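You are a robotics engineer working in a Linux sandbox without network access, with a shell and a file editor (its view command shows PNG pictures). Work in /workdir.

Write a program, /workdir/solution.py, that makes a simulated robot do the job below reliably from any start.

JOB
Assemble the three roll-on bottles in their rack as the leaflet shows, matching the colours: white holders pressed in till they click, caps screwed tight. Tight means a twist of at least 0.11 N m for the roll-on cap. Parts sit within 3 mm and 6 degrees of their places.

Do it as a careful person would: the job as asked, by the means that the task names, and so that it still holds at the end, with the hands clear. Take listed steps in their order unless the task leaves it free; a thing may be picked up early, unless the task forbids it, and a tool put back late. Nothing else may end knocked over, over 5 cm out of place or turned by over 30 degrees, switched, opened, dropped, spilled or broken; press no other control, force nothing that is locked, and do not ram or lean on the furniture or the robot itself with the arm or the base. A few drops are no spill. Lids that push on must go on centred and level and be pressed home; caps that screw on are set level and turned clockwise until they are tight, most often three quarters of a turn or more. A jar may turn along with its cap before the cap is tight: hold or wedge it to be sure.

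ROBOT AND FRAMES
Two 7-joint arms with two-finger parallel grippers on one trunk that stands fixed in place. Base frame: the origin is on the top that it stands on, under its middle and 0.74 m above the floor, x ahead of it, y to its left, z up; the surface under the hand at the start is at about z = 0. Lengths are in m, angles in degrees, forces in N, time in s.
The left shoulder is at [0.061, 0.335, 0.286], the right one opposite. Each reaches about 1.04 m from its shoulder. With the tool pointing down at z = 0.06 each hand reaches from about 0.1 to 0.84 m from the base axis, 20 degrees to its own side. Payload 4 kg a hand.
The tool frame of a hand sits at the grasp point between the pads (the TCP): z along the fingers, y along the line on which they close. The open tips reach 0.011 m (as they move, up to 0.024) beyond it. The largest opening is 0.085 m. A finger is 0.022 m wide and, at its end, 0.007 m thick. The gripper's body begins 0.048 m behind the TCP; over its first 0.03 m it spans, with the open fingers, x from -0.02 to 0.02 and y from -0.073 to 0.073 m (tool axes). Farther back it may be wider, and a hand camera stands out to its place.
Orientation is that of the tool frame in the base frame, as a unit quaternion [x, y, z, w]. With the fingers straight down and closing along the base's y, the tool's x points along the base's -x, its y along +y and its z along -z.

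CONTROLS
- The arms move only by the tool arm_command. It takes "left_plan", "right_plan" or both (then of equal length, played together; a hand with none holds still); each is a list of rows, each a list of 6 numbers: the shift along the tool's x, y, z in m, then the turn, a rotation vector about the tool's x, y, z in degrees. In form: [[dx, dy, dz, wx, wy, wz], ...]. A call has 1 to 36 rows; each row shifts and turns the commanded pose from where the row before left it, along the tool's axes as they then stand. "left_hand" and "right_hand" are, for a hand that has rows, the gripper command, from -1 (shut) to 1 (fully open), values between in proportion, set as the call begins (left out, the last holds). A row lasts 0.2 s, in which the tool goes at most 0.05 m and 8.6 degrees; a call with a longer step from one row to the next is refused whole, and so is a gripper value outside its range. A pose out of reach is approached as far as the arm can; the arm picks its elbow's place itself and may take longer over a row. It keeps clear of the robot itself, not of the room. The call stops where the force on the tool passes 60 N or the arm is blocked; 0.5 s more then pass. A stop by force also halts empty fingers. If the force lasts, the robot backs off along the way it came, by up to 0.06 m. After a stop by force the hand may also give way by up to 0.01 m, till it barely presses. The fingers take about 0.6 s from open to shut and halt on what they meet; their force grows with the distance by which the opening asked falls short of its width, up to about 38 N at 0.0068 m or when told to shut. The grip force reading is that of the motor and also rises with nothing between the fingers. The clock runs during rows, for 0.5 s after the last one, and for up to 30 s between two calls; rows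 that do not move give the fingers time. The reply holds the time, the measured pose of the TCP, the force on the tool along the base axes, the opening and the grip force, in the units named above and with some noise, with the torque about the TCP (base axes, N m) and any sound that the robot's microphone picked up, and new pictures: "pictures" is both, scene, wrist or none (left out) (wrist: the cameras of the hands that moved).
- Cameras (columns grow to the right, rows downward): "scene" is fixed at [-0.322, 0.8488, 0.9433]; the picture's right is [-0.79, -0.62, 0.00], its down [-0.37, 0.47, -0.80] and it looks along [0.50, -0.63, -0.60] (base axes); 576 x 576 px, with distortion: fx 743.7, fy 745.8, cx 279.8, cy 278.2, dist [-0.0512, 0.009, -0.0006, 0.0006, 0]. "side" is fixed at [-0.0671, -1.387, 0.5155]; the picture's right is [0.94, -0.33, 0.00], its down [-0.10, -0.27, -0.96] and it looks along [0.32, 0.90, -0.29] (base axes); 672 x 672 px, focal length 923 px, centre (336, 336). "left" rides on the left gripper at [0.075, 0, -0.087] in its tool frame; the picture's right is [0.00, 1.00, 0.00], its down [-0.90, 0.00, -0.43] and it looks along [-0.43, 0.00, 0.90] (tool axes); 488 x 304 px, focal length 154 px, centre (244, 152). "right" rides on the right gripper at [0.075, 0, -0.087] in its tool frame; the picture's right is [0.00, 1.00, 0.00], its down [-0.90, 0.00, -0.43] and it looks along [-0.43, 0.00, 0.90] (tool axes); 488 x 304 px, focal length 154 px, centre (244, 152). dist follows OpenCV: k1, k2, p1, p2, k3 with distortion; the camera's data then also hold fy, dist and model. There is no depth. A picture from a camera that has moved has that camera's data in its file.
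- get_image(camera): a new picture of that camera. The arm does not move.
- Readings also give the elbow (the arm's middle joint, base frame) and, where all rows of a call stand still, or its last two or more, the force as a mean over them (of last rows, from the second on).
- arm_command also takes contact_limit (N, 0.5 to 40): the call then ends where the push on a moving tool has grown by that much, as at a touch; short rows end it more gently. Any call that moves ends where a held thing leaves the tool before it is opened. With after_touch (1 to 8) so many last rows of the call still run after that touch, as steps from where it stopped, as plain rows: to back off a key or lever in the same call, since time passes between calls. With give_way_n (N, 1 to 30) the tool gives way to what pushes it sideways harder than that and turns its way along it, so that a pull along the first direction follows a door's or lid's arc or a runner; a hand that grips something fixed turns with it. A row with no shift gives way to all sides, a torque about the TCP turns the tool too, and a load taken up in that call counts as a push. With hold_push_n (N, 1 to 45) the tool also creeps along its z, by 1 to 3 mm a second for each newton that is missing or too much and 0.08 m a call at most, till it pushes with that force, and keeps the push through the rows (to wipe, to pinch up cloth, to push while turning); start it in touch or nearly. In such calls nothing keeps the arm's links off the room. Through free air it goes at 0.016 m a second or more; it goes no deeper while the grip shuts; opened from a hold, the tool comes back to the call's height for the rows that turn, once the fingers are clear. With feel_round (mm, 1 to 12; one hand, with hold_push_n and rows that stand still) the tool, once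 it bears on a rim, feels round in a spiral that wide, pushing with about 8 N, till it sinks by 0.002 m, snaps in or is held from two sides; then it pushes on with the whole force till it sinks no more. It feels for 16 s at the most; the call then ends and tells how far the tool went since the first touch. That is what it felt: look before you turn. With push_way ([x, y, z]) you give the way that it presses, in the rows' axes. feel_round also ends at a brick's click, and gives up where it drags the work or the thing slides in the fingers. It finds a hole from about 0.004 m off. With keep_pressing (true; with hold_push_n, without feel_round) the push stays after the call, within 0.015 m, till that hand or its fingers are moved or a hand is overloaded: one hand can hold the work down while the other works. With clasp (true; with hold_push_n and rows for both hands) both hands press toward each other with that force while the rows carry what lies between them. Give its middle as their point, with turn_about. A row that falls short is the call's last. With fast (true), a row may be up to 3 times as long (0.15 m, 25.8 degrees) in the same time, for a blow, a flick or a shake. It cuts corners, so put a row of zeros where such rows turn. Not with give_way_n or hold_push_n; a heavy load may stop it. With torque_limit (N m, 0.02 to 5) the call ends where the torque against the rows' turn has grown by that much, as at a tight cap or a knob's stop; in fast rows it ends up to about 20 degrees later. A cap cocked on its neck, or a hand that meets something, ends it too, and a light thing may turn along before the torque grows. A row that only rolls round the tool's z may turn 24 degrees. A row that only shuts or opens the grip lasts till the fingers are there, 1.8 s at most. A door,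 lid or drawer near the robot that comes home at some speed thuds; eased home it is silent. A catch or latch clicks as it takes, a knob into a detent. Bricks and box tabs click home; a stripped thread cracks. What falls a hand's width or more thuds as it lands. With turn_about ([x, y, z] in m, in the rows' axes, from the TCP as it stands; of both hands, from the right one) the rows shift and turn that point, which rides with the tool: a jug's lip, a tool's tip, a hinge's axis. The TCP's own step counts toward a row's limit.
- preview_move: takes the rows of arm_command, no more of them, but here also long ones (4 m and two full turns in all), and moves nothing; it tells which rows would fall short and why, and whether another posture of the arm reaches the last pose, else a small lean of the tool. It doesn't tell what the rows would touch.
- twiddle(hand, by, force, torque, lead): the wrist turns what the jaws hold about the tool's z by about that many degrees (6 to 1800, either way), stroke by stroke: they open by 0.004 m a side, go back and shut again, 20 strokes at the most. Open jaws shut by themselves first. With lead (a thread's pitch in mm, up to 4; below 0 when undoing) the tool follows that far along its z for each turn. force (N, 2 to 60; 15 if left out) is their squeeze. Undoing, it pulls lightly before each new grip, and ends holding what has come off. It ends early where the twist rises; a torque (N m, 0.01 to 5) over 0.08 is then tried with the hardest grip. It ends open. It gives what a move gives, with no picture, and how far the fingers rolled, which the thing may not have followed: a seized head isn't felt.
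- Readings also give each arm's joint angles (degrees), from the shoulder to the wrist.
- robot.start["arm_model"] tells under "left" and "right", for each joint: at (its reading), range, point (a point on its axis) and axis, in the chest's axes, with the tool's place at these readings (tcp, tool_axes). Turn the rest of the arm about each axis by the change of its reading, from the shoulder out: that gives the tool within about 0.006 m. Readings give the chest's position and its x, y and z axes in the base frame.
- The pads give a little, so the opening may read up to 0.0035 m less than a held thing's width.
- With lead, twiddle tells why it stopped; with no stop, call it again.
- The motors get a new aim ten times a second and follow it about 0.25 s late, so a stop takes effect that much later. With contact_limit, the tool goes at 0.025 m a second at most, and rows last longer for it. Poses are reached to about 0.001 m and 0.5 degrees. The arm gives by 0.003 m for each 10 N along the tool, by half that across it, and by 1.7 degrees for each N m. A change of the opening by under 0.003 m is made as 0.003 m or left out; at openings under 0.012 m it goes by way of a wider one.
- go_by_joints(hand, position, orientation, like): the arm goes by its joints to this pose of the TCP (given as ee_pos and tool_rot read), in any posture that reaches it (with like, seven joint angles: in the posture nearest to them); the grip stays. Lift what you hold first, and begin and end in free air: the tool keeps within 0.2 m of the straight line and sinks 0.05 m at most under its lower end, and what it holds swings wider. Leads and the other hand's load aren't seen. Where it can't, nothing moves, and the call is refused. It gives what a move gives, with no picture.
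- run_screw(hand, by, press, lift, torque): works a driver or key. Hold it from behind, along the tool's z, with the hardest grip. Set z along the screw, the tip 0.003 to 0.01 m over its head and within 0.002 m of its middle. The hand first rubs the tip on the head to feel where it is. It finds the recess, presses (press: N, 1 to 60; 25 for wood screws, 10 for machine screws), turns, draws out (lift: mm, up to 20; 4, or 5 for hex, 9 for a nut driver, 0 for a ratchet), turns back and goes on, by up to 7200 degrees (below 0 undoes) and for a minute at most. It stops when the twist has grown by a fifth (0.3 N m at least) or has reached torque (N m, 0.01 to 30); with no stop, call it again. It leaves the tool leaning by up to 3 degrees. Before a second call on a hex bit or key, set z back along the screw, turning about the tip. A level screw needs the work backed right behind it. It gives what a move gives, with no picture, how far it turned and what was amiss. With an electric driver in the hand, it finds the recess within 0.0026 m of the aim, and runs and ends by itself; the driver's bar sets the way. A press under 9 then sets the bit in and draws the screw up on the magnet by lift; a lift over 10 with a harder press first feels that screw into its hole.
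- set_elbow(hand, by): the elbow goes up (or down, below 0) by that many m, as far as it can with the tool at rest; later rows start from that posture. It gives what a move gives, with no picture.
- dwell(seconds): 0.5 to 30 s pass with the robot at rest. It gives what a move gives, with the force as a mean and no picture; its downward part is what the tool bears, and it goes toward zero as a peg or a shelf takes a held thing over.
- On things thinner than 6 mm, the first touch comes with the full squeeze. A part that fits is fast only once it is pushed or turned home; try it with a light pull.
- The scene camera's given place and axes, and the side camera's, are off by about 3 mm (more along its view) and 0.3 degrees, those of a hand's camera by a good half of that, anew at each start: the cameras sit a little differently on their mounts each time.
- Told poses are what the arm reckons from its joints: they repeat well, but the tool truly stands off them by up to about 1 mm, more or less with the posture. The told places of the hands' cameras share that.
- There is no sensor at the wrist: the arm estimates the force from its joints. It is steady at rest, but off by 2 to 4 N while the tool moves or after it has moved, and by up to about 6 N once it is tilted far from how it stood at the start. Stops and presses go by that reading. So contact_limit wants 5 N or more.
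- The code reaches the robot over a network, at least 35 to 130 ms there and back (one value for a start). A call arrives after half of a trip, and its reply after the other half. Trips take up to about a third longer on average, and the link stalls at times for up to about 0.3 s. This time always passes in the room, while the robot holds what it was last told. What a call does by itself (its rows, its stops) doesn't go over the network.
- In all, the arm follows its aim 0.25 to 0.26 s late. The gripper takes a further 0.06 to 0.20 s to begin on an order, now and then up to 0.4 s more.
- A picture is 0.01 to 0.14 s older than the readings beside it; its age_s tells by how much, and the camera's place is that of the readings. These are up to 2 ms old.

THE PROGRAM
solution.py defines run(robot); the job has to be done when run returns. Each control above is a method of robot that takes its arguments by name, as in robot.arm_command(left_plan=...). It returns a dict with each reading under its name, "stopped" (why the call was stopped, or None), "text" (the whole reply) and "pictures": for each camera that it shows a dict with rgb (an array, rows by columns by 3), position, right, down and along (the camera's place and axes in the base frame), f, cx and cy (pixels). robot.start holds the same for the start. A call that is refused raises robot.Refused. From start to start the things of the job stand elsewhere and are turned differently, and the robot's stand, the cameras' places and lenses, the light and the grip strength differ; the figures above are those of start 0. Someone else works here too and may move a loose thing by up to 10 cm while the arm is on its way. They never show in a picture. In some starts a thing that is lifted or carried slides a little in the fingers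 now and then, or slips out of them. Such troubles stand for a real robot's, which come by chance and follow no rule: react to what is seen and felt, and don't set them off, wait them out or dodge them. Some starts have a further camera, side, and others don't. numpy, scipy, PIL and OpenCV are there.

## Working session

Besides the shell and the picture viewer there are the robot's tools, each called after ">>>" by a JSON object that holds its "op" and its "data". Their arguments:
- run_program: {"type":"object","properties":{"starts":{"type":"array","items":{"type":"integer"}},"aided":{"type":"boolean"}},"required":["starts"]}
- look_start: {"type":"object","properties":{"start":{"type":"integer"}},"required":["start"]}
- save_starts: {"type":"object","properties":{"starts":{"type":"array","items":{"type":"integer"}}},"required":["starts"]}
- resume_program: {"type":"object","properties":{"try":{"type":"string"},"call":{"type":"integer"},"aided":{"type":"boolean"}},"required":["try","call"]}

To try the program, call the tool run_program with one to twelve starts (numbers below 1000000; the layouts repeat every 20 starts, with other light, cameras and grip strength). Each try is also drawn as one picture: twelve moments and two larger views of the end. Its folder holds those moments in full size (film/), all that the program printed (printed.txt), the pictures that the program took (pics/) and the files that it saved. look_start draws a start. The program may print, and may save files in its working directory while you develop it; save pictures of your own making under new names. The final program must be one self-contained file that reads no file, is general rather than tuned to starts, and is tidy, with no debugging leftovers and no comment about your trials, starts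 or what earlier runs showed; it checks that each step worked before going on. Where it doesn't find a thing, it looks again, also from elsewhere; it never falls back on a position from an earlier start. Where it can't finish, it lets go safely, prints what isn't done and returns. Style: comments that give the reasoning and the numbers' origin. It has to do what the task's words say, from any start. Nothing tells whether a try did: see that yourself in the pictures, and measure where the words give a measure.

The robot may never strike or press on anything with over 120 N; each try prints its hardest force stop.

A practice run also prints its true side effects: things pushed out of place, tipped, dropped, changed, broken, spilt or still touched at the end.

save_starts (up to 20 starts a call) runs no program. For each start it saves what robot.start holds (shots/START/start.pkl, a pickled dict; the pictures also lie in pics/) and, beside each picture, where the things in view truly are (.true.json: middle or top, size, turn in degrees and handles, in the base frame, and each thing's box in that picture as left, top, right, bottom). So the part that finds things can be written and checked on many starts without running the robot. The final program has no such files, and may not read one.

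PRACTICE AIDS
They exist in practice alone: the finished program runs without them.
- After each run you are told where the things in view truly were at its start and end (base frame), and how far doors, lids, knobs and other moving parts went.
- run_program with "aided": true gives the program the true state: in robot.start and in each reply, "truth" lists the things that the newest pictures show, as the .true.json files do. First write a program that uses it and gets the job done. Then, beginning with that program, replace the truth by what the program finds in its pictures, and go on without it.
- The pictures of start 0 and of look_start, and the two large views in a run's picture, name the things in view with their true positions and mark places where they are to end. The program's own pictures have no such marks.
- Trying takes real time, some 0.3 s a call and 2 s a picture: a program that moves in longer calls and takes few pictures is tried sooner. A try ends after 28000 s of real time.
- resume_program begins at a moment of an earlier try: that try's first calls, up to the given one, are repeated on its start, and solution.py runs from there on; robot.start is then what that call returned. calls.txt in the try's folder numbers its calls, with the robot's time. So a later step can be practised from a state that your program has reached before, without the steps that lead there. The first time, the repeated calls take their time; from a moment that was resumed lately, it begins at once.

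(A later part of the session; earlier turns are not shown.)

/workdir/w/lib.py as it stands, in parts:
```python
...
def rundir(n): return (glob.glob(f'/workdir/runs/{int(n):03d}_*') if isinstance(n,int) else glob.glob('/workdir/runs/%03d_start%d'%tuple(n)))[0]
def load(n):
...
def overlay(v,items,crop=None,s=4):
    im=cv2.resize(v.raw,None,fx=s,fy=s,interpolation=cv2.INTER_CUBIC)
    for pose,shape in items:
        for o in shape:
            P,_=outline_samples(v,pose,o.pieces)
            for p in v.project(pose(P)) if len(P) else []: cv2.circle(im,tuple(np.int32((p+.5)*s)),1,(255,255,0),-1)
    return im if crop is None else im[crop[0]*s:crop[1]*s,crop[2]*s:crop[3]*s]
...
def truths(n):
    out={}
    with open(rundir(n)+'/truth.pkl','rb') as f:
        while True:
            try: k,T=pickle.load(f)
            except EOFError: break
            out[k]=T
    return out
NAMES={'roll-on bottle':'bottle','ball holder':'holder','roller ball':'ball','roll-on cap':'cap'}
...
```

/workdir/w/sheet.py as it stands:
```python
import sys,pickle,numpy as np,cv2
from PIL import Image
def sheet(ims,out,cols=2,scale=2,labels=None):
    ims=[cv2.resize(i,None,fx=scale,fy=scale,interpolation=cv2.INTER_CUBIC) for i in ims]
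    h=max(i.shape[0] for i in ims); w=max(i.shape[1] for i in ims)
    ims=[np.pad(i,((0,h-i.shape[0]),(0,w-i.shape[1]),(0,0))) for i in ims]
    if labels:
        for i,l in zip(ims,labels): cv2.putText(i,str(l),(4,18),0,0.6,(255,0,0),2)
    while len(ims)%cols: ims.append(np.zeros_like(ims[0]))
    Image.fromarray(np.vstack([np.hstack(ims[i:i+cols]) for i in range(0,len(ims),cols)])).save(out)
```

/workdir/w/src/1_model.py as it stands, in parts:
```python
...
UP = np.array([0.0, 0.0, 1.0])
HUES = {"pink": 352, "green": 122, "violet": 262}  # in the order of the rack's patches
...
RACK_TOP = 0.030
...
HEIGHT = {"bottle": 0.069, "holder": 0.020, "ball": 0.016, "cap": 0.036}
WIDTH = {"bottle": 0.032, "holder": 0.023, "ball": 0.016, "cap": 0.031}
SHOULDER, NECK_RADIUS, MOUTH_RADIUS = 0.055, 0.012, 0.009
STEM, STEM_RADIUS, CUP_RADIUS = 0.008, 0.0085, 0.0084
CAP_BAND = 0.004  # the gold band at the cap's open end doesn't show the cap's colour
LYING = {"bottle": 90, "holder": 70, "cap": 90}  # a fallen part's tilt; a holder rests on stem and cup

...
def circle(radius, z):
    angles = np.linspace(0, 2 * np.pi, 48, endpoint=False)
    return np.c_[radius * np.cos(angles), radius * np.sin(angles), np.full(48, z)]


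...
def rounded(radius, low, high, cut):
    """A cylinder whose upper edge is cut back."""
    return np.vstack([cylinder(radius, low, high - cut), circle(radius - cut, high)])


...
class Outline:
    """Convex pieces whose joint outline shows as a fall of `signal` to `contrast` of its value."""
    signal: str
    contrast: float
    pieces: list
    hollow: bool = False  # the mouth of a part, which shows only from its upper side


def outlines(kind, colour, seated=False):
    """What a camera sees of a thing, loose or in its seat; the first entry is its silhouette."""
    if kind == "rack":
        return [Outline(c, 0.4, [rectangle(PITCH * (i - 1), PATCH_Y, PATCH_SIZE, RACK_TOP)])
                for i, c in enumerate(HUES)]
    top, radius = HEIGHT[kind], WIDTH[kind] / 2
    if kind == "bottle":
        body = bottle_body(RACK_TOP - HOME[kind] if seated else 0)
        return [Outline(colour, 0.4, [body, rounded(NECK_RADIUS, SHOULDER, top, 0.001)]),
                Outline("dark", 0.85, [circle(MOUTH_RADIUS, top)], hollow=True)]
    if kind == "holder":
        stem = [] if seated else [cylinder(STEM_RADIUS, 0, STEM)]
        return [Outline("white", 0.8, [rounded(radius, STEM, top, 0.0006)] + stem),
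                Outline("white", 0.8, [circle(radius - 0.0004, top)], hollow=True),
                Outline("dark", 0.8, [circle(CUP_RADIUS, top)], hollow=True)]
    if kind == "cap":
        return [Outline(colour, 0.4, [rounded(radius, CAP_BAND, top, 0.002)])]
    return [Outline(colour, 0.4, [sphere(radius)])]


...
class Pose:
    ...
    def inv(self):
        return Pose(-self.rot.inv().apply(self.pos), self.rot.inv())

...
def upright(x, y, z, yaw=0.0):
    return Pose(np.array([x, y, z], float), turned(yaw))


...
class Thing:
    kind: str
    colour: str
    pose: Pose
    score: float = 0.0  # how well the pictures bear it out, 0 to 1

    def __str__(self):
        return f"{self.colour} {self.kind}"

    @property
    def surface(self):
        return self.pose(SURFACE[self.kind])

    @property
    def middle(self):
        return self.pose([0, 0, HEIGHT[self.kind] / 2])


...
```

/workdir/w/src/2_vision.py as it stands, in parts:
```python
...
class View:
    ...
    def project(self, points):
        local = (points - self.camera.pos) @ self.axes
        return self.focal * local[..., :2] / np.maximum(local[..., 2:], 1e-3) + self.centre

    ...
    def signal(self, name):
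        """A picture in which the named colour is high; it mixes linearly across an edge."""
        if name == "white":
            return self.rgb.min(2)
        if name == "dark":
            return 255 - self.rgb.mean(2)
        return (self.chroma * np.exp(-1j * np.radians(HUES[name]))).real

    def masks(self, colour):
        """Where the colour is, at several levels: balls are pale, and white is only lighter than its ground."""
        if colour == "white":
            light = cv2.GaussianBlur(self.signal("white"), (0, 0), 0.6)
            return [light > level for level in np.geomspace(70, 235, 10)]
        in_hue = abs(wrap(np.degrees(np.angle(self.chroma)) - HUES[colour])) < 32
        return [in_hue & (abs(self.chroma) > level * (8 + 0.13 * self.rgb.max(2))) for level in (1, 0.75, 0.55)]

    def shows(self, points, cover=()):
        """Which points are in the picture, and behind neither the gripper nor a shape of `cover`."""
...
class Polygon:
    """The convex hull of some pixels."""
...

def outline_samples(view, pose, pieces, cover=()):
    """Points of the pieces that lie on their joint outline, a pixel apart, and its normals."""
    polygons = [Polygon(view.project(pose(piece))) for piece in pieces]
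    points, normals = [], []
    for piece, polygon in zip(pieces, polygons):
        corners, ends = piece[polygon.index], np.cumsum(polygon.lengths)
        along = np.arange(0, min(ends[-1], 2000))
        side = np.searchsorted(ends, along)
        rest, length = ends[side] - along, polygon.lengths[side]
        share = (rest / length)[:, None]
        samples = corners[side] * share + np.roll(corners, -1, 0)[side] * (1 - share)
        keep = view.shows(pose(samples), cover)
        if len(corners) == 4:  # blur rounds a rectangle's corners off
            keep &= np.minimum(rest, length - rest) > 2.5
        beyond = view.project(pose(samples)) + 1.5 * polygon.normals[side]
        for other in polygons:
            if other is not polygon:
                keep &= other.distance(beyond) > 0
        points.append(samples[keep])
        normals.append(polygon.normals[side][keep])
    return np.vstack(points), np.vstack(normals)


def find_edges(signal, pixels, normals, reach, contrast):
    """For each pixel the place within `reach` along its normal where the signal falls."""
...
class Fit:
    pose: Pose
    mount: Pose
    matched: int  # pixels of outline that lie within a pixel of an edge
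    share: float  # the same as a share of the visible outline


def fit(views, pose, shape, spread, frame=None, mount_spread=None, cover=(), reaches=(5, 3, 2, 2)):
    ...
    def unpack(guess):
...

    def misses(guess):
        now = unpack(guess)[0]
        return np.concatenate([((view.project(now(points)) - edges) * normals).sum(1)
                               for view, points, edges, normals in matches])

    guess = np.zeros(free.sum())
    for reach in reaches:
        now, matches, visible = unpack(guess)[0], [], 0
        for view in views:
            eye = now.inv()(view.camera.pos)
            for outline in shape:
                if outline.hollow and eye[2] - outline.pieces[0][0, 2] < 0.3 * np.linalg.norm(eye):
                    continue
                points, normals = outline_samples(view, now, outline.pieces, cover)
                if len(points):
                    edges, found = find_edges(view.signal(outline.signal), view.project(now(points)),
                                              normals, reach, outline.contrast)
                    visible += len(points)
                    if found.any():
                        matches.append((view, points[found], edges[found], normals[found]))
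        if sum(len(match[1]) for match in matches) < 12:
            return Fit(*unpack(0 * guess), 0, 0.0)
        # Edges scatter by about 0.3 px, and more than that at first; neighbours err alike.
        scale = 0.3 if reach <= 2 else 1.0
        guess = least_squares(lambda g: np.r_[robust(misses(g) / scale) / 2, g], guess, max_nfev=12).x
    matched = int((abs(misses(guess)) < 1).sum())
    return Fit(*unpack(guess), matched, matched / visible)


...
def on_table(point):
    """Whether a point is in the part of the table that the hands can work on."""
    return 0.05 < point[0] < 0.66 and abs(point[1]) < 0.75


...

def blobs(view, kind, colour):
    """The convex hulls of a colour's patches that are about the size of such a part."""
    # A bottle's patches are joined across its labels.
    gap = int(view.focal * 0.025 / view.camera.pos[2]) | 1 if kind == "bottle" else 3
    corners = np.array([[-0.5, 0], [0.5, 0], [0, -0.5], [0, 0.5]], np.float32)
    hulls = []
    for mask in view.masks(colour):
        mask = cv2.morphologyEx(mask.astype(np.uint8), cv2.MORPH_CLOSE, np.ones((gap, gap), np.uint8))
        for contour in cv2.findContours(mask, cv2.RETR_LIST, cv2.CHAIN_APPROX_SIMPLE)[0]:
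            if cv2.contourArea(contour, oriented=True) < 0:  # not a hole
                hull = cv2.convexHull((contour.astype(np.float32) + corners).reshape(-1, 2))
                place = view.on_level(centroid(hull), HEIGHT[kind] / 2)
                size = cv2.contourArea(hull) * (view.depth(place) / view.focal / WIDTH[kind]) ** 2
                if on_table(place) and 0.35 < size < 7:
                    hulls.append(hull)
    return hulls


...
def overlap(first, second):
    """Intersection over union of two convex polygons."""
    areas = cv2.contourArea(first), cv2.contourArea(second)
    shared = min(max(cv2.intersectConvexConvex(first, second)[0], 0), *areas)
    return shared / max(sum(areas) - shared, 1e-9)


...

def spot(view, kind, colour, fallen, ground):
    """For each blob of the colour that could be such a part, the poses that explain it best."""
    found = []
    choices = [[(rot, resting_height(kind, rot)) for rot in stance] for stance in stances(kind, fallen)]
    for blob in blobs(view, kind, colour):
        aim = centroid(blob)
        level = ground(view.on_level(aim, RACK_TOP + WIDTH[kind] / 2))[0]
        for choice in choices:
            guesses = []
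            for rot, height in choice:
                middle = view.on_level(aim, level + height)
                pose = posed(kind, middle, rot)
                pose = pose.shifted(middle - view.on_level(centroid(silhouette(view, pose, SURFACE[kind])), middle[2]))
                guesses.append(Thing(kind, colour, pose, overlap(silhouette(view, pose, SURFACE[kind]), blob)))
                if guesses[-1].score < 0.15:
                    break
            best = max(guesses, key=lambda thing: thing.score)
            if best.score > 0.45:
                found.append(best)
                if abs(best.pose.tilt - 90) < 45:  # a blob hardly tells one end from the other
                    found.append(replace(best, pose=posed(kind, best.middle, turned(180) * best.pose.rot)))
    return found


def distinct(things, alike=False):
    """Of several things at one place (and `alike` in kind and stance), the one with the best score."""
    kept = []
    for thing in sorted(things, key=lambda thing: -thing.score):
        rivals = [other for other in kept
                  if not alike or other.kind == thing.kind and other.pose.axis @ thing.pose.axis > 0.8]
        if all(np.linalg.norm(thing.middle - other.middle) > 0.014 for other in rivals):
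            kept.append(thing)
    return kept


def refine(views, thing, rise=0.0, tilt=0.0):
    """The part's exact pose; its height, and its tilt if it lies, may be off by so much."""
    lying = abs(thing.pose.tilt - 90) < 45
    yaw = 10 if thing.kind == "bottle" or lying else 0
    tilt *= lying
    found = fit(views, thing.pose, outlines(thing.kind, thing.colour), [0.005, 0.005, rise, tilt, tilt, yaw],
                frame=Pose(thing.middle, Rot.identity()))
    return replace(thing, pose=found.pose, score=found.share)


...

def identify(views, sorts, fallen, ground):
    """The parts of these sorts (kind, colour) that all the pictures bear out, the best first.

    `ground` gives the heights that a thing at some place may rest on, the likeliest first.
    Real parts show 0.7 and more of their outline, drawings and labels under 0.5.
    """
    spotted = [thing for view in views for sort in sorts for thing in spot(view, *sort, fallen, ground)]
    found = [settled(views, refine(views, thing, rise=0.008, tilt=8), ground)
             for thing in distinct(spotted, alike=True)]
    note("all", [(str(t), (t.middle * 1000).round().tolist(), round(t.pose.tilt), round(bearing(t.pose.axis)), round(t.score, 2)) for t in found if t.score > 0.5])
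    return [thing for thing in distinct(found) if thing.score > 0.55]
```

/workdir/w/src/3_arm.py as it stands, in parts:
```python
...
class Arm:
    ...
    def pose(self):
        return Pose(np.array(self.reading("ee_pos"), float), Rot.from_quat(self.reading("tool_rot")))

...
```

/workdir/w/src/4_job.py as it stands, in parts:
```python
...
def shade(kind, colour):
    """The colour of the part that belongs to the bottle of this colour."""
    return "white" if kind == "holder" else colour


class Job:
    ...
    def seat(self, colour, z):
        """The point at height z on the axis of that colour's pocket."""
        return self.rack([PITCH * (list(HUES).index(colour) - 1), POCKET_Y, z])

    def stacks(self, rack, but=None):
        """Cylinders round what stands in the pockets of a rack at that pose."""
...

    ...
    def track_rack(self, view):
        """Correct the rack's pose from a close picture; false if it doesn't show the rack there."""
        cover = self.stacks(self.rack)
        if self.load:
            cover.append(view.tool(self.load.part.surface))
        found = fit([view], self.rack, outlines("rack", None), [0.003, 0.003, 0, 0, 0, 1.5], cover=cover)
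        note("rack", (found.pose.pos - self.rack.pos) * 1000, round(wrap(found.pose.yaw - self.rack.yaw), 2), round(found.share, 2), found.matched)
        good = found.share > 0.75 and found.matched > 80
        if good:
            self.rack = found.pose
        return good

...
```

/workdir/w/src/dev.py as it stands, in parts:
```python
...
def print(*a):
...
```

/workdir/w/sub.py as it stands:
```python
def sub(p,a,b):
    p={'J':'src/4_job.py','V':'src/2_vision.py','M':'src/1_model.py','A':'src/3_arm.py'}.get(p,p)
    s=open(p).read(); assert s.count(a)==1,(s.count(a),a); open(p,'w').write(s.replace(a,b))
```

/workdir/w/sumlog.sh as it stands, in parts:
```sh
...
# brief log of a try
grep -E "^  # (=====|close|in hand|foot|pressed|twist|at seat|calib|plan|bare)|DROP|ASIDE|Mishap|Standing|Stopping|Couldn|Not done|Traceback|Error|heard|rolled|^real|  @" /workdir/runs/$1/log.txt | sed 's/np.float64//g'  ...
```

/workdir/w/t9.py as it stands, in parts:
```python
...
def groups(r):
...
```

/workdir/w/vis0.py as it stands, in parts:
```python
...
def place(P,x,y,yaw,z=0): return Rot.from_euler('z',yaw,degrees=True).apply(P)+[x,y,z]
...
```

View /workdir/w/z.png

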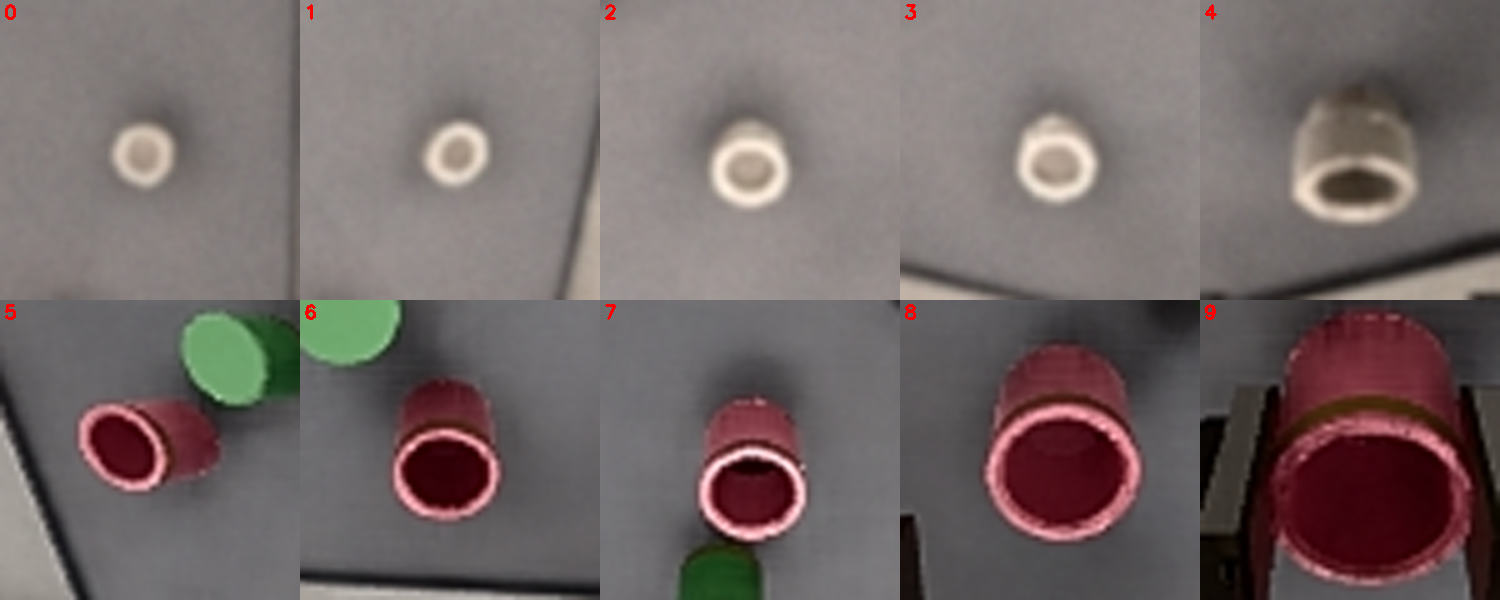

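```bash
cd /workdir/w; cp -r src src_v3; python3 - <<'E'
from sub import sub
# ---- model
sub('M','''    pieces: list
    hollow: bool = False  # the mouth of a part, which shows only from its upper side
''','''    pieces: list
    seen_from: tuple = (-90, 90)  # the camera's elevations over the first piece, in the part's frame
''')
sub('M','''    top, radius = HEIGHT[kind], WIDTH[kind] / 2
''','''    top, radius = HEIGHT[kind], WIDTH[kind] / 2
    above, below = (18, 90), (-90, -18)  # from flatter angles a mouth is only a slit
''')
sub('M','''[circle(MOUTH_RADIUS, top)], hollow=True)]''','''[circle(MOUTH_RADIUS, top)], above)]''')
sub('M','''        return [Outline("white", 0.8, [rounded(radius, STEM, top, 0.0006)] + stem),
                Outline("white", 0.8, [circle(radius - 0.0004, top)], hollow=True),
                Outline("dark", 0.8, [circle(CUP_RADIUS, top)], hollow=True)]
    if kind == "cap":
        return [Outline(colour, 0.4, [rounded(radius, CAP_BAND, top, 0.002)])]
''','''        # On the light table little more than its rim stands out.
        return [Outline("white", 0.92, [rounded(radius, STEM, top, 0.0006)] + stem),
                Outline("white", 0.92, [circle(radius - 0.0004, top)], above),
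                Outline("dark", 0.85, [circle(CUP_RADIUS, top)], above)]
    if kind == "cap":
        return [Outline(colour, 0.4, [rounded(radius, CAP_BAND, top, 0.002)], (-18, 90)),
                Outline(colour, 0.4, [rounded(radius, 0, top, 0.002)], below),
                Outline("dark", 0.85, [circle(CAP_MOUTH, 0)], below)]
''')
sub('M','''CAP_BAND = 0.004  # the gold band at the cap's open end doesn't show the cap's colour
''','''CAP_MOUTH, CAP_BAND = 0.0123, 0.004  # a gold band runs round the cap's open end
''')
sub('M','''    score: float = 0.0  # how well the pictures bear it out, 0 to 1
''','''    score: float = 0.0  # how well the pictures bear it out, 0 to 1
    extent: float = 1.0  # how many pixels of outline that rests on
''')
# ---- vision
sub('V','np.geomspace(70, 235, 10)','np.geomspace(70, 245, 20)')
sub('V','''    matched: int  # pixels of outline that lie within a pixel of an edge
    share: float  # the same as a share of the visible outline
''','''    visible: np.ndarray  # pixels of each outline
    matched: np.ndarray  # those of them that lie within a pixel of an edge

    @property
    def share(self):
        return self.matched.sum() / max(self.visible.sum(), 1)
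''')
sub('V','''        return np.concatenate([((view.project(now(points)) - edges) * normals).sum(1)
                               for view, points, edges, normals in matches])
''','''        return np.concatenate([((view.project(now(points)) - edges) * normals).sum(1)
                               for view, points, edges, normals in matches])
''')
sub('V','''        now, matches, visible = unpack(guess)[0], [], 0
        for view in views:
            eye = now.inv()(view.camera.pos)
            for outline in shape:
                if outline.hollow and eye[2] - outline.pieces[0][0, 2] < 0.3 * np.linalg.norm(eye):
                    continue
                points, normals = outline_samples(view, now, outline.pieces, cover)
                if len(points):
                    edges, found = find_edges(view.signal(outline.signal), view.project(now(points)),
                                              normals, reach, outline.contrast)
                    visible += len(points)
                    if found.any():
                        matches.append((view, points[found], edges[found], normals[found]))
        if sum(len(match[1]) for match in matches) < 12:
            return Fit(*unpack(0 * guess), 0, 0.0)
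''','''        now, matches, owners, visible = unpack(guess)[0], [], [], np.zeros(len(shape))
        for view, (i, outline) in product(views, enumerate(shape)):
            points, normals = outline_samples(view, now, outline, cover)
            if len(points):
                edges, found = find_edges(view.signal(outline.signal), view.project(now(points)),
                                          normals, reach, outline.contrast)
                visible[i] += len(points)
                owners += [i] * found.sum()
                if found.any():
                    matches.append((view, points[found], edges[found], normals[found]))
        if len(owners) < 12:
            return Fit(*unpack(0 * guess), visible, 0 * visible)
''')
sub('V','''    matched = int((abs(misses(guess)) < 1).sum())
    return Fit(*unpack(guess), matched, matched / visible)
''','''    return Fit(*unpack(guess), visible, np.bincount(owners, abs(misses(guess)) < 1, len(shape)))
''')
sub('V','''def outline_samples(view, pose, pieces, cover=()):
    """Points of the pieces that lie on their joint outline, a pixel apart, and its normals."""
    polygons = [Polygon(view.project(pose(piece))) for piece in pieces]
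    points, normals = [], []
    for piece, polygon in zip(pieces, polygons):
''','''def outline_samples(view, pose, outline, cover=()):
    """The points of a thing that the picture shows on that outline, a pixel apart, and its normals."""
    eye = pose.inv()(view.camera.pos) - UP * outline.pieces[0][0, 2]
    if not outline.seen_from[0] <= np.degrees(np.arcsin(eye[2] / np.linalg.norm(eye))) <= outline.seen_from[1]:
        return [], []
    polygons = [Polygon(view.project(pose(piece))) for piece in outline.pieces]
    points, normals = [], []
    for piece, polygon in zip(outline.pieces, polygons):
''')
sub('V','''def blobs(view, kind, colour):''','''def blobs(view, kind, colour, cover):''')
sub('V','''                if on_table(place) and 0.35 < size < 7:
                    hulls.append(hull)
''','''                if (on_table(place) and 0.35 < size < 7 and view.shows(place[None], cover)[0]
                        and all(overlap(hull, other) < 0.85 for other in hulls)):
                    hulls.append(hull)
''')
sub('V','''def spot(view, kind, colour, fallen, ground):''','''def spot(view, kind, colour, fallen, ground, cover):''')
sub('V','''blobs(view, kind, colour):
        aim''','''blobs(view, kind, colour, cover):
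        aim''')
sub('V','''the one with the best score."""
    kept = []
    for thing in sorted(things, key=lambda thing: -thing.score):''','''the one that explains most."""
    kept = []
    for thing in sorted(things, key=lambda thing: (0.45 - thing.score) * thing.extent):''')
sub('V','''def refine(views, thing, rise=0.0, tilt=0.0):''','''def refine(views, thing, rise=0.0, tilt=0.0, cover=()):''')
sub('V','''                frame=Pose(thing.middle, Rot.identity()))
    return replace(thing, pose=found.pose, score=found.share)
''','''                frame=Pose(thing.middle, Rot.identity()), cover=cover)
    # A mouth that should show and doesn't means that the part is the other way round.
    weakest = ((found.matched + 3) / (found.visible + 3)).min()
    return replace(thing, pose=found.pose, score=found.share - max(0.35 - weakest, 0), extent=found.visible.sum())
''')
sub('V','''def identify(views, sorts, fallen, ground):''','''def identify(views, sorts, fallen, ground, cover):''')
sub('V','''spot(view, *sort, fallen, ground)]''','''spot(view, *sort, fallen, ground, cover)]''')
sub('V','''refine(views, thing, rise=0.008, tilt=8), ground)''','''refine(views, thing, rise=0.008, tilt=8, cover=cover), ground)''')
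sub('V','''round(t.score, 2)) for t in found if t.score > 0.5])''','''round(float(t.score), 2), round((t.score - .45) * t.extent)) for t in found if t.score > 0.5])''')
sub('V','''    return [thing for thing in distinct(found) if thing.score > 0.55]''','''    return distinct([thing for thing in found if thing.score > 0.55])''')
sub('J','found.matched > 80','found.matched.sum() > 80')
sub('J','round(found.share, 2), found.matched)','round(found.share, 2), found.matched.sum())')
E
sed -i 's/outline_samples(v,pose,o.pieces)/outline_samples(v,pose,o)/' lib.py
cat > t12.py <<'E'
# offline check of identify on all logged surveys with truth
from lib import *
import re,lib,time
from multiprocessing import Pool
ALL=[]
def nt(tag,L): ALL[:]=L
lib.note=nt
def pairs(n):
    L=open(sorted(glob.glob(rundir(n)+'/[lp][or]*.txt'))[0]).read().split('\n'); ks=[]; out=[]; tops=dict.fromkeys(HUES,RACK_TOP); rack=None; cur=None; mis=False
    for l in L:
        m=re.search(r'\[view (\d+)',l)
        if m: ks.append(int(m.group(1)))
        m=re.search(r'===== (\w+) (\w+)',l)
        if m: cur=m.groups()
        if 'Mishap' in l: mis=True
        if l.startswith('  # all') and mis and 'no ' not in l: out.append((ks[-2:],cur))
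    return out
def work(n):
    D=load(n); T=truths(n); res=[]; seen=set()
    for ks,cur in pairs(n):
        vs=[view(D,k) for k in ks]; tr=T[ks[0]]+T[ks[1]]
        racks=[t for k in sorted(T) if k<=ks[1] for t in T[k] if t['name']=='capping rack']
        J=Job.__new__(Job); J.rack=upright(*racks[-1]['centre'][:2],0,racks[-1]['yaw']); J.tops=dict.fromkeys(HUES,RACK_TOP)
        parts=[t for t in tr if t['name'] in NAMES]
        loose=[]
        for t in parts:
            c=[c for c in HUES if np.linalg.norm(J.seat(c,0)[:2]-t['centre'][:2])<.005]
            if c: J.tops[c[0]]=max(J.tops[c[0]],t['centre'][2]+HEIGHT[NAMES[t['name']]]/2)
            elif t['centre'] not in [a['centre'] for a in loose]: loose.append(t)
        key=(tuple(np.round(vs[0].tool.pos,2)),tuple(sorted(tuple(np.round(t['centre'],2)) for t in loose)))
        if key in seen: continue
        seen.add(key)
        kinds=('bottle','holder') if vs[0].side=='left' else ('ball','cap')
        sorts=sorted({(k,shade(k,c)) for k in kinds for c in HUES}); t0=time.time()
        found=identify(vs,sorts,True,J.ground,J.stacks(J.rack)); dt=time.time()-t0
        near=vs[0].tool.pos[2]<.2; mid=(vs[0].tool.pos+vs[1].tool.pos)/2
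        for t in loose:
            k=NAMES[t['name']]; d=np.linalg.norm(np.array(t['centre'])[:2]-mid[:2])
            if k not in kinds or d>(.05 if near else .17): continue
            m=[f for f in found if np.linalg.norm(f.middle-t['centre'])<.012]
            tt=0 if k=='ball' else t.get('tilt',0)
            ok=m and m[0].kind==k and abs(m[0].pose.tilt-tt)<25
            riv=sorted([(a[2],a[4],a[5]) for a in ALL if np.linalg.norm(np.array(a[1])/1000-t['centre'])<.02],key=lambda a:-a[2])[:3]
            res.append((n,ks,'near' if near else 'far','OK' if ok else 'BAD',k,t['centre'],tt,riv,round(dt,1)))
        for f in found:
            if all(np.linalg.norm(f.middle-t['centre'])>.012 for t in loose): res.append((n,ks,'near' if near else 'far','FALSE',str(f),f.middle.round(3).tolist(),round(f.pose.tilt),[(round(f.score,2),round((f.score-.45)*f.extent))],0))
    return res
if __name__=='__main__':
    runs=[eval(a) for a in sys.argv[1:]]
    with Pool(8) as p: R=sum(p.map(work,runs),[])
    pickle.dump(R,open('t12.pkl','wb'))
    from collections import Counter
    print(Counter((r[2],r[3]) for r in R), 'max time',max(r[-1] for r in R))
    for r in R:
        if r[3]=='BAD' or r[3]=='OK' and r[2]=='near' and len(r[7])>1 and r[7][1][2]>.6*r[7][0][2]: print(*r[:-1])
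    for r in sorted([r for r in R if r[3]=='FALSE'],key=lambda r:-r[7][0][1])[:14]: print(*r[:-1])
E
nproc; time OMP_NUM_THREADS=1 python3 t12.py "(18,5)" "(20,9)" "(20,10)" "(20,11)" "(20,12)" "(20,13)" "(20,14)" 2>&1 | sed 's/np.float64//g' | cut -c1-190
```

```text
2
Counter({('far', 'OK'): 188, ('far', 'FALSE'): 174, ('near', 'OK'): 72, ('near', 'FALSE'): 66, ('far', 'BAD'): 50, ('near', 'BAD'): 1}) max time 55.7
(18, 5) [46, 47] far BAD holder [0.258, 0.391, 0.015] 0 [(39, 0.9, 88), (0, 0.79, 66), (44, 0.73, 53)]
(20, 9) [22, 23] far BAD holder [0.253, 0.492, 0.015] 0 [(45, 0.79, 67), (0, 0.77, 63), (51, 0.69, 42)]
(20, 9) [22, 23] far BAD holder [0.252, 0.42, 0.015] 0 [(40, 0.93, 94), (42, 0.92, 91), (0, 0.78, 65)]
(20, 9) [22, 23] far BAD holder [0.251, 0.348, 0.015] 0 [(38, 0.92, 91), (0, 0.81, 70), (64, 0.65, 15)]
(20, 9) [28, 29] far BAD holder [0.253, 0.492, 0.015] 0 [(42, 0.92, 94), (0, 0.74, 57), (80, 0.72, 21)]
(20, 9) [28, 29] far BAD holder [0.252, 0.42, 0.015] 0 [(40, 0.89, 85), (0, 0.77, 62), (70, 0.72, 20)]
(20, 9) [28, 29] far BAD holder [0.251, 0.348, 0.015] 0 [(40, 0.93, 94), (42, 0.83, 75), (0, 0.79, 66)]
(20, 9) [36, 37] far BAD holder [0.253, 0.492, 0.015] 0 [(47, 0.84, 78), (43, 0.84, 77), (0, 0.79, 67)]
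(20, 9) [36, 37] far BAD holder [0.252, 0.42, 0.015] 0 [(38, 0.93, 95), (0, 0.81, 70), (44, 0.79, 66)]
(20, 9) [36, 37] far BAD holder [0.251, 0.348, 0.015] 0 [(40, 0.91, 88), (42, 0.87, 82), (0, 0.79, 66)]
(20, 9) [46, 47] far BAD holder [0.253, 0.492, 0.015] 0 [(45, 0.9, 90), (0, 0.82, 72), (46, 0.76, 61)]
(20, 9) [46, 47] far BAD holder [0.252, 0.42, 0.015] 0 [(41, 0.85, 79), (0, 0.74, 57), (74, 0.59, 10)]
(20, 9) [46, 47] far BAD holder [0.251, 0.348, 0.015] 0 [(38, 0.95, 97), (0, 0.78, 65), (48, 0.62, 32)]
(20, 9) [54, 55] far BAD holder [0.253, 0.492, 0.015] 0 [(44, 0.89, 88), (0, 0.78, 65), (69, 0.69, 18)]
(20, 9) [54, 55] far BAD holder [0.252, 0.42, 0.015] 0 [(39, 0.94, 98), (42, 0.79, 66), (0, 0.77, 61)]
(20, 9) [60, 61] far BAD holder [0.253, 0.492, 0.015] 0 [(42, 0.91, 93), (43, 0.89, 88), (0, 0.78, 64)]
(20, 11) [16, 17] far BAD holder [0.278, 0.43, 0.015] 0 [(40, 0.9, 90), (0, 0.86, 83), (75, 0.68, 17)]
(20, 11) [16, 17] far BAD holder [0.3, 0.362, 0.015] 0 [(36, 0.87, 85), (40, 0.83, 77), (0, 0.82, 75)]
(20, 11) [16, 17] far BAD holder [0.321, 0.293, 0.015] 0 [(33, 0.88, 91), (0, 0.88, 89), (64, 0.63, 14)]
(20, 11) [22, 23] far BAD holder [0.278, 0.43, 0.015] 0 [(39, 0.89, 89), (0, 0.85, 80), (76, 0.69, 18)]
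(20, 11) [22, 23] far BAD holder [0.3, 0.362, 0.015] 0 [(35, 0.91, 95), (0, 0.86, 84), (38, 0.85, 81)]
(20, 11) [34, 35] far BAD holder [0.278, 0.43, 0.015] 0 [(39, 0.92, 95), (0, 0.8, 70), (43, 0.76, 61)]
(20, 11) [34, 35] far BAD holder [0.3, 0.362, 0.015] 0 [(35, 0.87, 86), (0, 0.86, 83), (81, 0.89, 34)]
(20, 11) [44, 45] far BAD holder [0.3, 0.362, 0.015] 0 [(36, 0.8, 72), (0, 0.8, 71), (83, 0.69, 19)]
(20, 11) [52, 53] far BAD holder [0.278, 0.43, 0.015] 0 [(39, 0.92, 96), (0, 0.8, 71), (43, 0.73, 56)]
(20, 11) [52, 53] far BAD holder [0.3, 0.362, 0.015] 0 [(36, 0.92, 94), (0, 0.84, 80), (53, 0.68, 43)]
(20, 11) [60, 61] far BAD holder [0.278, 0.43, 0.015] 0 [(39, 0.91, 93), (0, 0.81, 73), (49, 0.6, 27)]
(20, 11) [60, 61] far BAD holder [0.3, 0.362, 0.015] 0 [(33, 0.87, 87), (0, 0.86, 83), (82, 0.82, 28)]
(20, 11) [60, 61] far BAD holder [0.321, 0.293, 0.015] 0 [(33, 0.91, 97), (0, 0.88, 91), (39, 0.8, 75)]
(20, 11) [68, 69] far BAD holder [0.3, 0.362, 0.015] 0 [(32, 0.92, 96), (0, 0.82, 75), (79, 0.72, 21)]
(20, 11) [76, 77] far BAD holder [0.3, 0.362, 0.015] 0 [(33, 0.93, 99), (0, 0.87, 85), (83, 0.83, 29)]
(20, 12) [22, 23] far BAD holder [0.272, 0.439, 0.015] 0 [(45, 0.56, 22), (77, 0.55, 8)]
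(20, 12) [22, 23] far BAD holder [0.273, 0.367, 0.015] 0 [(47, 0.57, 24), (47, 0.55, 21), (0, 0.53, 16)]
(20, 12) [32, 33] far BAD holder [0.272, 0.439, 0.015] 0 [(51, 0.52, 14), (46, 0.52, 13), (74, 0.51, 5)]
(20, 12) [32, 33] far BAD holder [0.273, 0.367, 0.015] 0 [(47, 0.63, 35), (48, 0.62, 34), (0, 0.58, 25)]
(20, 12) [32, 33] far BAD holder [0.273, 0.295, 0.015] 0 [(46, 0.57, 24), (71, 0.66, 16), (0, 0.53, 16)]
(20, 12) [40, 41] far BAD holder [0.272, 0.439, 0.015] 0 [(46, 0.59, 29), (49, 0.53, 16), (77, 0.61, 13)]
(20, 12) [40, 41] far BAD holder [0.273, 0.367, 0.015] 0 [(45, 0.61, 32), (0, 0.53, 17), (72, 0.64, 14)]
(20, 12) [40, 41] far BAD holder [0.273, 0.295, 0.015] 0 [(46, 0.68, 46), (0, 0.67, 44), (50, 0.6, 30)]
(20, 12) [46, 47] far BAD holder [0.272, 0.439, 0.015] 0 [(47, 0.58, 27), (48, 0.57, 25), (78, 0.64, 14)]
(20, 12) [46, 47] far BAD holder [0.273, 0.367, 0.015] 0 [(47, 0.58, 26), (46, 0.58, 25), (0, 0.52, 14)]
(20, 12) [60, 61] far BAD holder [0.272, 0.439, 0.015] 0 [(46, 0.58, 26), (46, 0.54, 18)]
(20, 12) [60, 61] far BAD holder [0.273, 0.367, 0.015] 0 [(46, 0.56, 22), (0, 0.52, 15), (45, 0.51, 11)]
(20, 12) [62, 63] near OK holder [0.403, 0.364, 0.016] 69 [(68, 0.94, 52), (68, 0.92, 50), (180, 0.57, 16)]
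(20, 12) [66, 67] far BAD holder [0.272, 0.439, 0.015] 0 [(42, 0.55, 20), (62, 0.5, 4)]
(20, 12) [74, 75] far BAD holder [0.272, 0.439, 0.015] 0 [(45, 0.56, 22), (45, 0.53, 16), (70, 0.5, 4)]
(20, 12) [208, 209] near OK cap [0.383, -0.006, 0.015] 89 [(98, 1.03, 89), (92, 0.93, 74), (82, 0.92, 73)]
(20, 13) [282, 283] near OK cap [0.384, -0.184, 0.023] 180 [(180, 0.93, 124), (0, 0.95, 78), (89, 0.56, 18)]
(20, 14) [28, 29] far BAD holder [0.323, 0.376, 0.015] 0 [(31, 0.92, 102), (0, 0.89, 94), (34, 0.84, 84)]
(20, 14) [28, 29] far BAD holder [0.292, 0.31, 0.015] 0 [(34, 0.93, 100), (39, 0.84, 79), (0, 0.82, 76)]
(20, 14) [34, 35] far BAD holder [0.292, 0.31, 0.015] 0 [(35, 0.95, 103), (0, 0.86, 84), (74, 0.7, 19)]
(20, 14) [44, 45] far BAD holder [0.292, 0.31, 0.015] 0 [(33, 0.95, 103), (0, 0.83, 78), (40, 0.81, 75)]
(20, 14) [61, 62] far BAD holder [0.261, 0.245, 0.015] 0 [(39, 0.95, 100), (0, 0.82, 74), (45, 0.8, 69)]
(20, 14) [63, 64] near OK holder [0.261, 0.245, 0.015] 0 [(0, 0.89, 123), (35, 0.76, 82)]
(20, 14) [74, 75] near BAD holder [0.122, -0.02, 0.011] 69 []
(20, 10) [135, 136] near FALSE violet cap [0.357, -0.27, 0.018] 0 [((1.04), 60)]
(20, 10) [129, 130] near FALSE violet cap [0.355, -0.268, 0.018] 0 [((1.01), 58)]
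(20, 12) [24, 25] far FALSE violet bottle [0.393, 0.46, 0.023] 88 [((0.73), 57)]
(20, 13) [113, 114] far FALSE violet cap [0.317, 0.352, 0.023] 0 [((0.84), 44)]
(20, 13) [282, 283] near FALSE pink cap [0.598, -0.351, 0.021] 92 [((0.8), 43)]
(20, 10) [143, 144] near FALSE green cap [0.547, -0.39, 0.016] 91 [((0.79), 41)]
(20, 12) [24, 25] far FALSE white holder [0.267, 0.378, 0.018] 56 [((0.59), 33)]
(20, 9) [36, 37] far FALSE pink bottle [0.355, -0.208, 0.025] 99 [((0.69), 30)]
(20, 11) [46, 47] near FALSE violet bottle [0.386, 0.485, 0.024] 88 [((0.57), 29)]
(20, 11) [132, 133] near FALSE green cap [0.548, -0.437, 0.016] 87 [((0.69), 29)]
(20, 12) [24, 25] far FALSE white holder [0.266, 0.451, 0.018] 55 [((0.56), 29)]
(20, 9) [46, 47] far FALSE pink bottle [0.355, -0.207, 0.021] 107 [((0.72), 28)]
(20, 9) [54, 55] far FALSE pink bottle [0.355, -0.207, 0.021] 107 [((0.73), 28)]
(20, 9) [67, 68] far FALSE pink bottle [0.355, -0.207, 0.021] 107 [((0.71), 28)]
real	8m19.052s
user	15m57.937s
sys	0m2.022s
```

```bash
cd /workdir/w && cat build.sh && wc -l src/* && cat src/1_model.py
```

```text
#!/bin/bash
cd /workdir/w/src; cat [0-9]*.py > /workdir/solution.py
[ -n "$1" ] && for f in "$@"; do cat $f.py >> /workdir/solution.py; done
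python3 -m py_compile /workdir/solution.py && rm -rf /workdir/__pycache__
  201 src/1_model.py
  364 src/2_vision.py
  166 src/3_arm.py
  629 src/4_job.py
   39 src/chaos.py
   49 src/dev.py
   38 src/exp.py
   21 src/exp2.py
 1507 total
"""Assemble the three roll-on bottles in their rack.

The leaflet's steps are done in its order: bottles into the pockets of their colour, white
holders pressed into the necks, balls into the holders, caps screwed on.  Everything is found
with the hand cameras, by fitting the outlines of the parts' known shapes to the pictures.

Lengths are in m and angles in degrees.  The parts' sizes were measured in close-up pictures.
"""
from dataclasses import dataclass, replace
from functools import cache
from itertools import product

import cv2
import numpy as np
from scipy.ndimage import map_coordinates
from scipy.optimize import least_squares
from scipy.spatial.transform import Rotation as Rot

UP = np.array([0.0, 0.0, 1.0])
HUES = {"pink": 352, "green": 122, "violet": 262}  # in the order of the rack's patches
GOLD = 38

# Heights above the table.
TRAY_FLOOR = 0.005
RACK_TOP = 0.030

# The rack, in its own frame: x along the row of pockets, each with its colour patch beside it.
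RACK_SIZE = (0.200, 0.084)
PITCH = 0.066
POCKET_Y = 0.008
PATCH_Y, PATCH_SIZE = -0.027, (0.044, 0.018)

# The parts, each from the middle of its foot.
HEIGHT = {"bottle": 0.069, "holder": 0.020, "ball": 0.016, "cap": 0.036}
WIDTH = {"bottle": 0.032, "holder": 0.023, "ball": 0.016, "cap": 0.031}
SHOULDER, NECK_RADIUS, MOUTH_RADIUS = 0.055, 0.012, 0.009
STEM, STEM_RADIUS, CUP_RADIUS = 0.008, 0.0085, 0.0084
CAP_MOUTH, CAP_BAND = 0.0123, 0.004  # a gold band runs round the cap's open end
LYING = {"bottle": 90, "holder": 70, "cap": 90}  # a fallen part's tilt; a holder rests on stem and cup

# The height of each part's foot when it is home, felt with the fingers.
HOME = {"bottle": 0.010, "holder": 0.071, "ball": 0.081, "cap": 0.066}


def wrap(angle, period=360):
    return (angle + period / 2) % period - period / 2


def turned(angle):
    return Rot.from_euler("z", angle, degrees=True)


def tipped(heading, tip):
    """The turn of something whose top has tipped over towards `heading` by `tip`."""
    return turned(heading) * Rot.from_euler("y", tip, degrees=True)


def bearing(vector):
    return np.degrees(np.arctan2(vector[1], vector[0]))


def towards(angle):
    return turned(angle).apply([1.0, 0.0, 0.0])


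def circle(radius, z):
    angles = np.linspace(0, 2 * np.pi, 48, endpoint=False)
    return np.c_[radius * np.cos(angles), radius * np.sin(angles), np.full(48, z)]


def cylinder(radius, low, high):
    return np.vstack([circle(radius, low), circle(radius, high)])


def rounded(radius, low, high, cut):
    """A cylinder whose upper edge is cut back."""
    return np.vstack([cylinder(radius, low, high - cut), circle(radius - cut, high)])


def rectangle(x, y, size, z):
    return np.array([[x + i * size[0] / 2, y + j * size[1] / 2, z] for i in (-1, 1) for j in (-1, 1)])


def bottle_body(low):
    """A square prism whose edges are rounded off, as if cut back by 0.8 mm."""
    cut = 0.0008
    full, less = WIDTH["bottle"], WIDTH["bottle"] - 2 * cut
    sides = [rectangle(0, 0, size, z) for size in ((full, less), (less, full)) for z in (low + cut, SHOULDER - cut)]
    return np.vstack(sides + [rectangle(0, 0, (less, less), z) for z in (low, SHOULDER)])


def sphere(radius):
    latitudes = np.radians(np.arange(-85, 86, 10))
    return np.vstack([circle(radius * np.cos(a), radius * (1 + np.sin(a))) for a in latitudes])


@dataclass
class Outline:
    """Convex pieces whose joint outline shows as a fall of `signal` to `contrast` of its value."""
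    signal: str
    contrast: float
    pieces: list
    seen_from: tuple = (-90, 90)  # the camera's elevations over the first piece, in the part's frame


def outlines(kind, colour, seated=False):
    """What a camera sees of a thing, loose or in its seat; the first entry is its silhouette."""
    if kind == "rack":
        return [Outline(c, 0.4, [rectangle(PITCH * (i - 1), PATCH_Y, PATCH_SIZE, RACK_TOP)])
                for i, c in enumerate(HUES)]
    top, radius = HEIGHT[kind], WIDTH[kind] / 2
    above, below = (18, 90), (-90, -18)  # from flatter angles a mouth is only a slit
    if kind == "bottle":
        body = bottle_body(RACK_TOP - HOME[kind] if seated else 0)
        return [Outline(colour, 0.4, [body, rounded(NECK_RADIUS, SHOULDER, top, 0.001)]),
                Outline("dark", 0.85, [circle(MOUTH_RADIUS, top)], above)]
    if kind == "holder":
        stem = [] if seated else [cylinder(STEM_RADIUS, 0, STEM)]
        # On the light table little more than its rim stands out.
        return [Outline("white", 0.92, [rounded(radius, STEM, top, 0.0006)] + stem),
                Outline("white", 0.92, [circle(radius - 0.0004, top)], above),
                Outline("dark", 0.85, [circle(CUP_RADIUS, top)], above)]
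    if kind == "cap":
        return [Outline(colour, 0.4, [rounded(radius, CAP_BAND, top, 0.002)], (-18, 90)),
                Outline(colour, 0.4, [rounded(radius, 0, top, 0.002)], below),
                Outline("dark", 0.85, [circle(CAP_MOUTH, 0)], below)]
    return [Outline(colour, 0.4, [sphere(radius)])]


SURFACE = {kind: np.vstack(outlines(kind, "")[0].pieces) for kind in HEIGHT}
SURFACE["cap"] = rounded(WIDTH["cap"] / 2, 0, HEIGHT["cap"], 0.002)


@dataclass
class Pose:
    pos: np.ndarray
    rot: Rot

    def __call__(self, points):
        return self.rot.apply(np.array(points, float)) + self.pos

    def __mul__(self, other):
        return Pose(self(other.pos), self.rot * other.rot)

    def inv(self):
        return Pose(-self.rot.inv().apply(self.pos), self.rot.inv())

    def shifted(self, shift):
        return Pose(self.pos + shift, self.rot)

    @property
    def yaw(self):
        return bearing(self.rot.apply([1, 0, 0]))

    @property
    def axis(self):
        return self.rot.apply(UP)

    @property
    def tilt(self):
        return np.degrees(np.arccos(np.clip(self.axis[2], -1, 1)))


def upright(x, y, z, yaw=0.0):
    return Pose(np.array([x, y, z], float), turned(yaw))


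@dataclass
class Thing:
    kind: str
    colour: str
    pose: Pose
    score: float = 0.0  # how well the pictures bear it out, 0 to 1
    extent: float = 1.0  # how many pixels of outline that rests on

    def __str__(self):
        return f"{self.colour} {self.kind}"

    @property
    def surface(self):
        return self.pose(SURFACE[self.kind])

    @property
    def middle(self):
        return self.pose([0, 0, HEIGHT[self.kind] / 2])


def posed(kind, middle, rot):
    """The pose of a part with this middle."""
    return Pose(middle - rot.apply(UP * HEIGHT[kind] / 2), rot)


def resting_height(kind, rot):
    """How high a part's middle is over the ground that it rests on."""
    return -Thing(kind, "", posed(kind, np.zeros(3), rot)).surface[:, 2].min()


class Trouble(Exception):
    """A step that did not work."""
```

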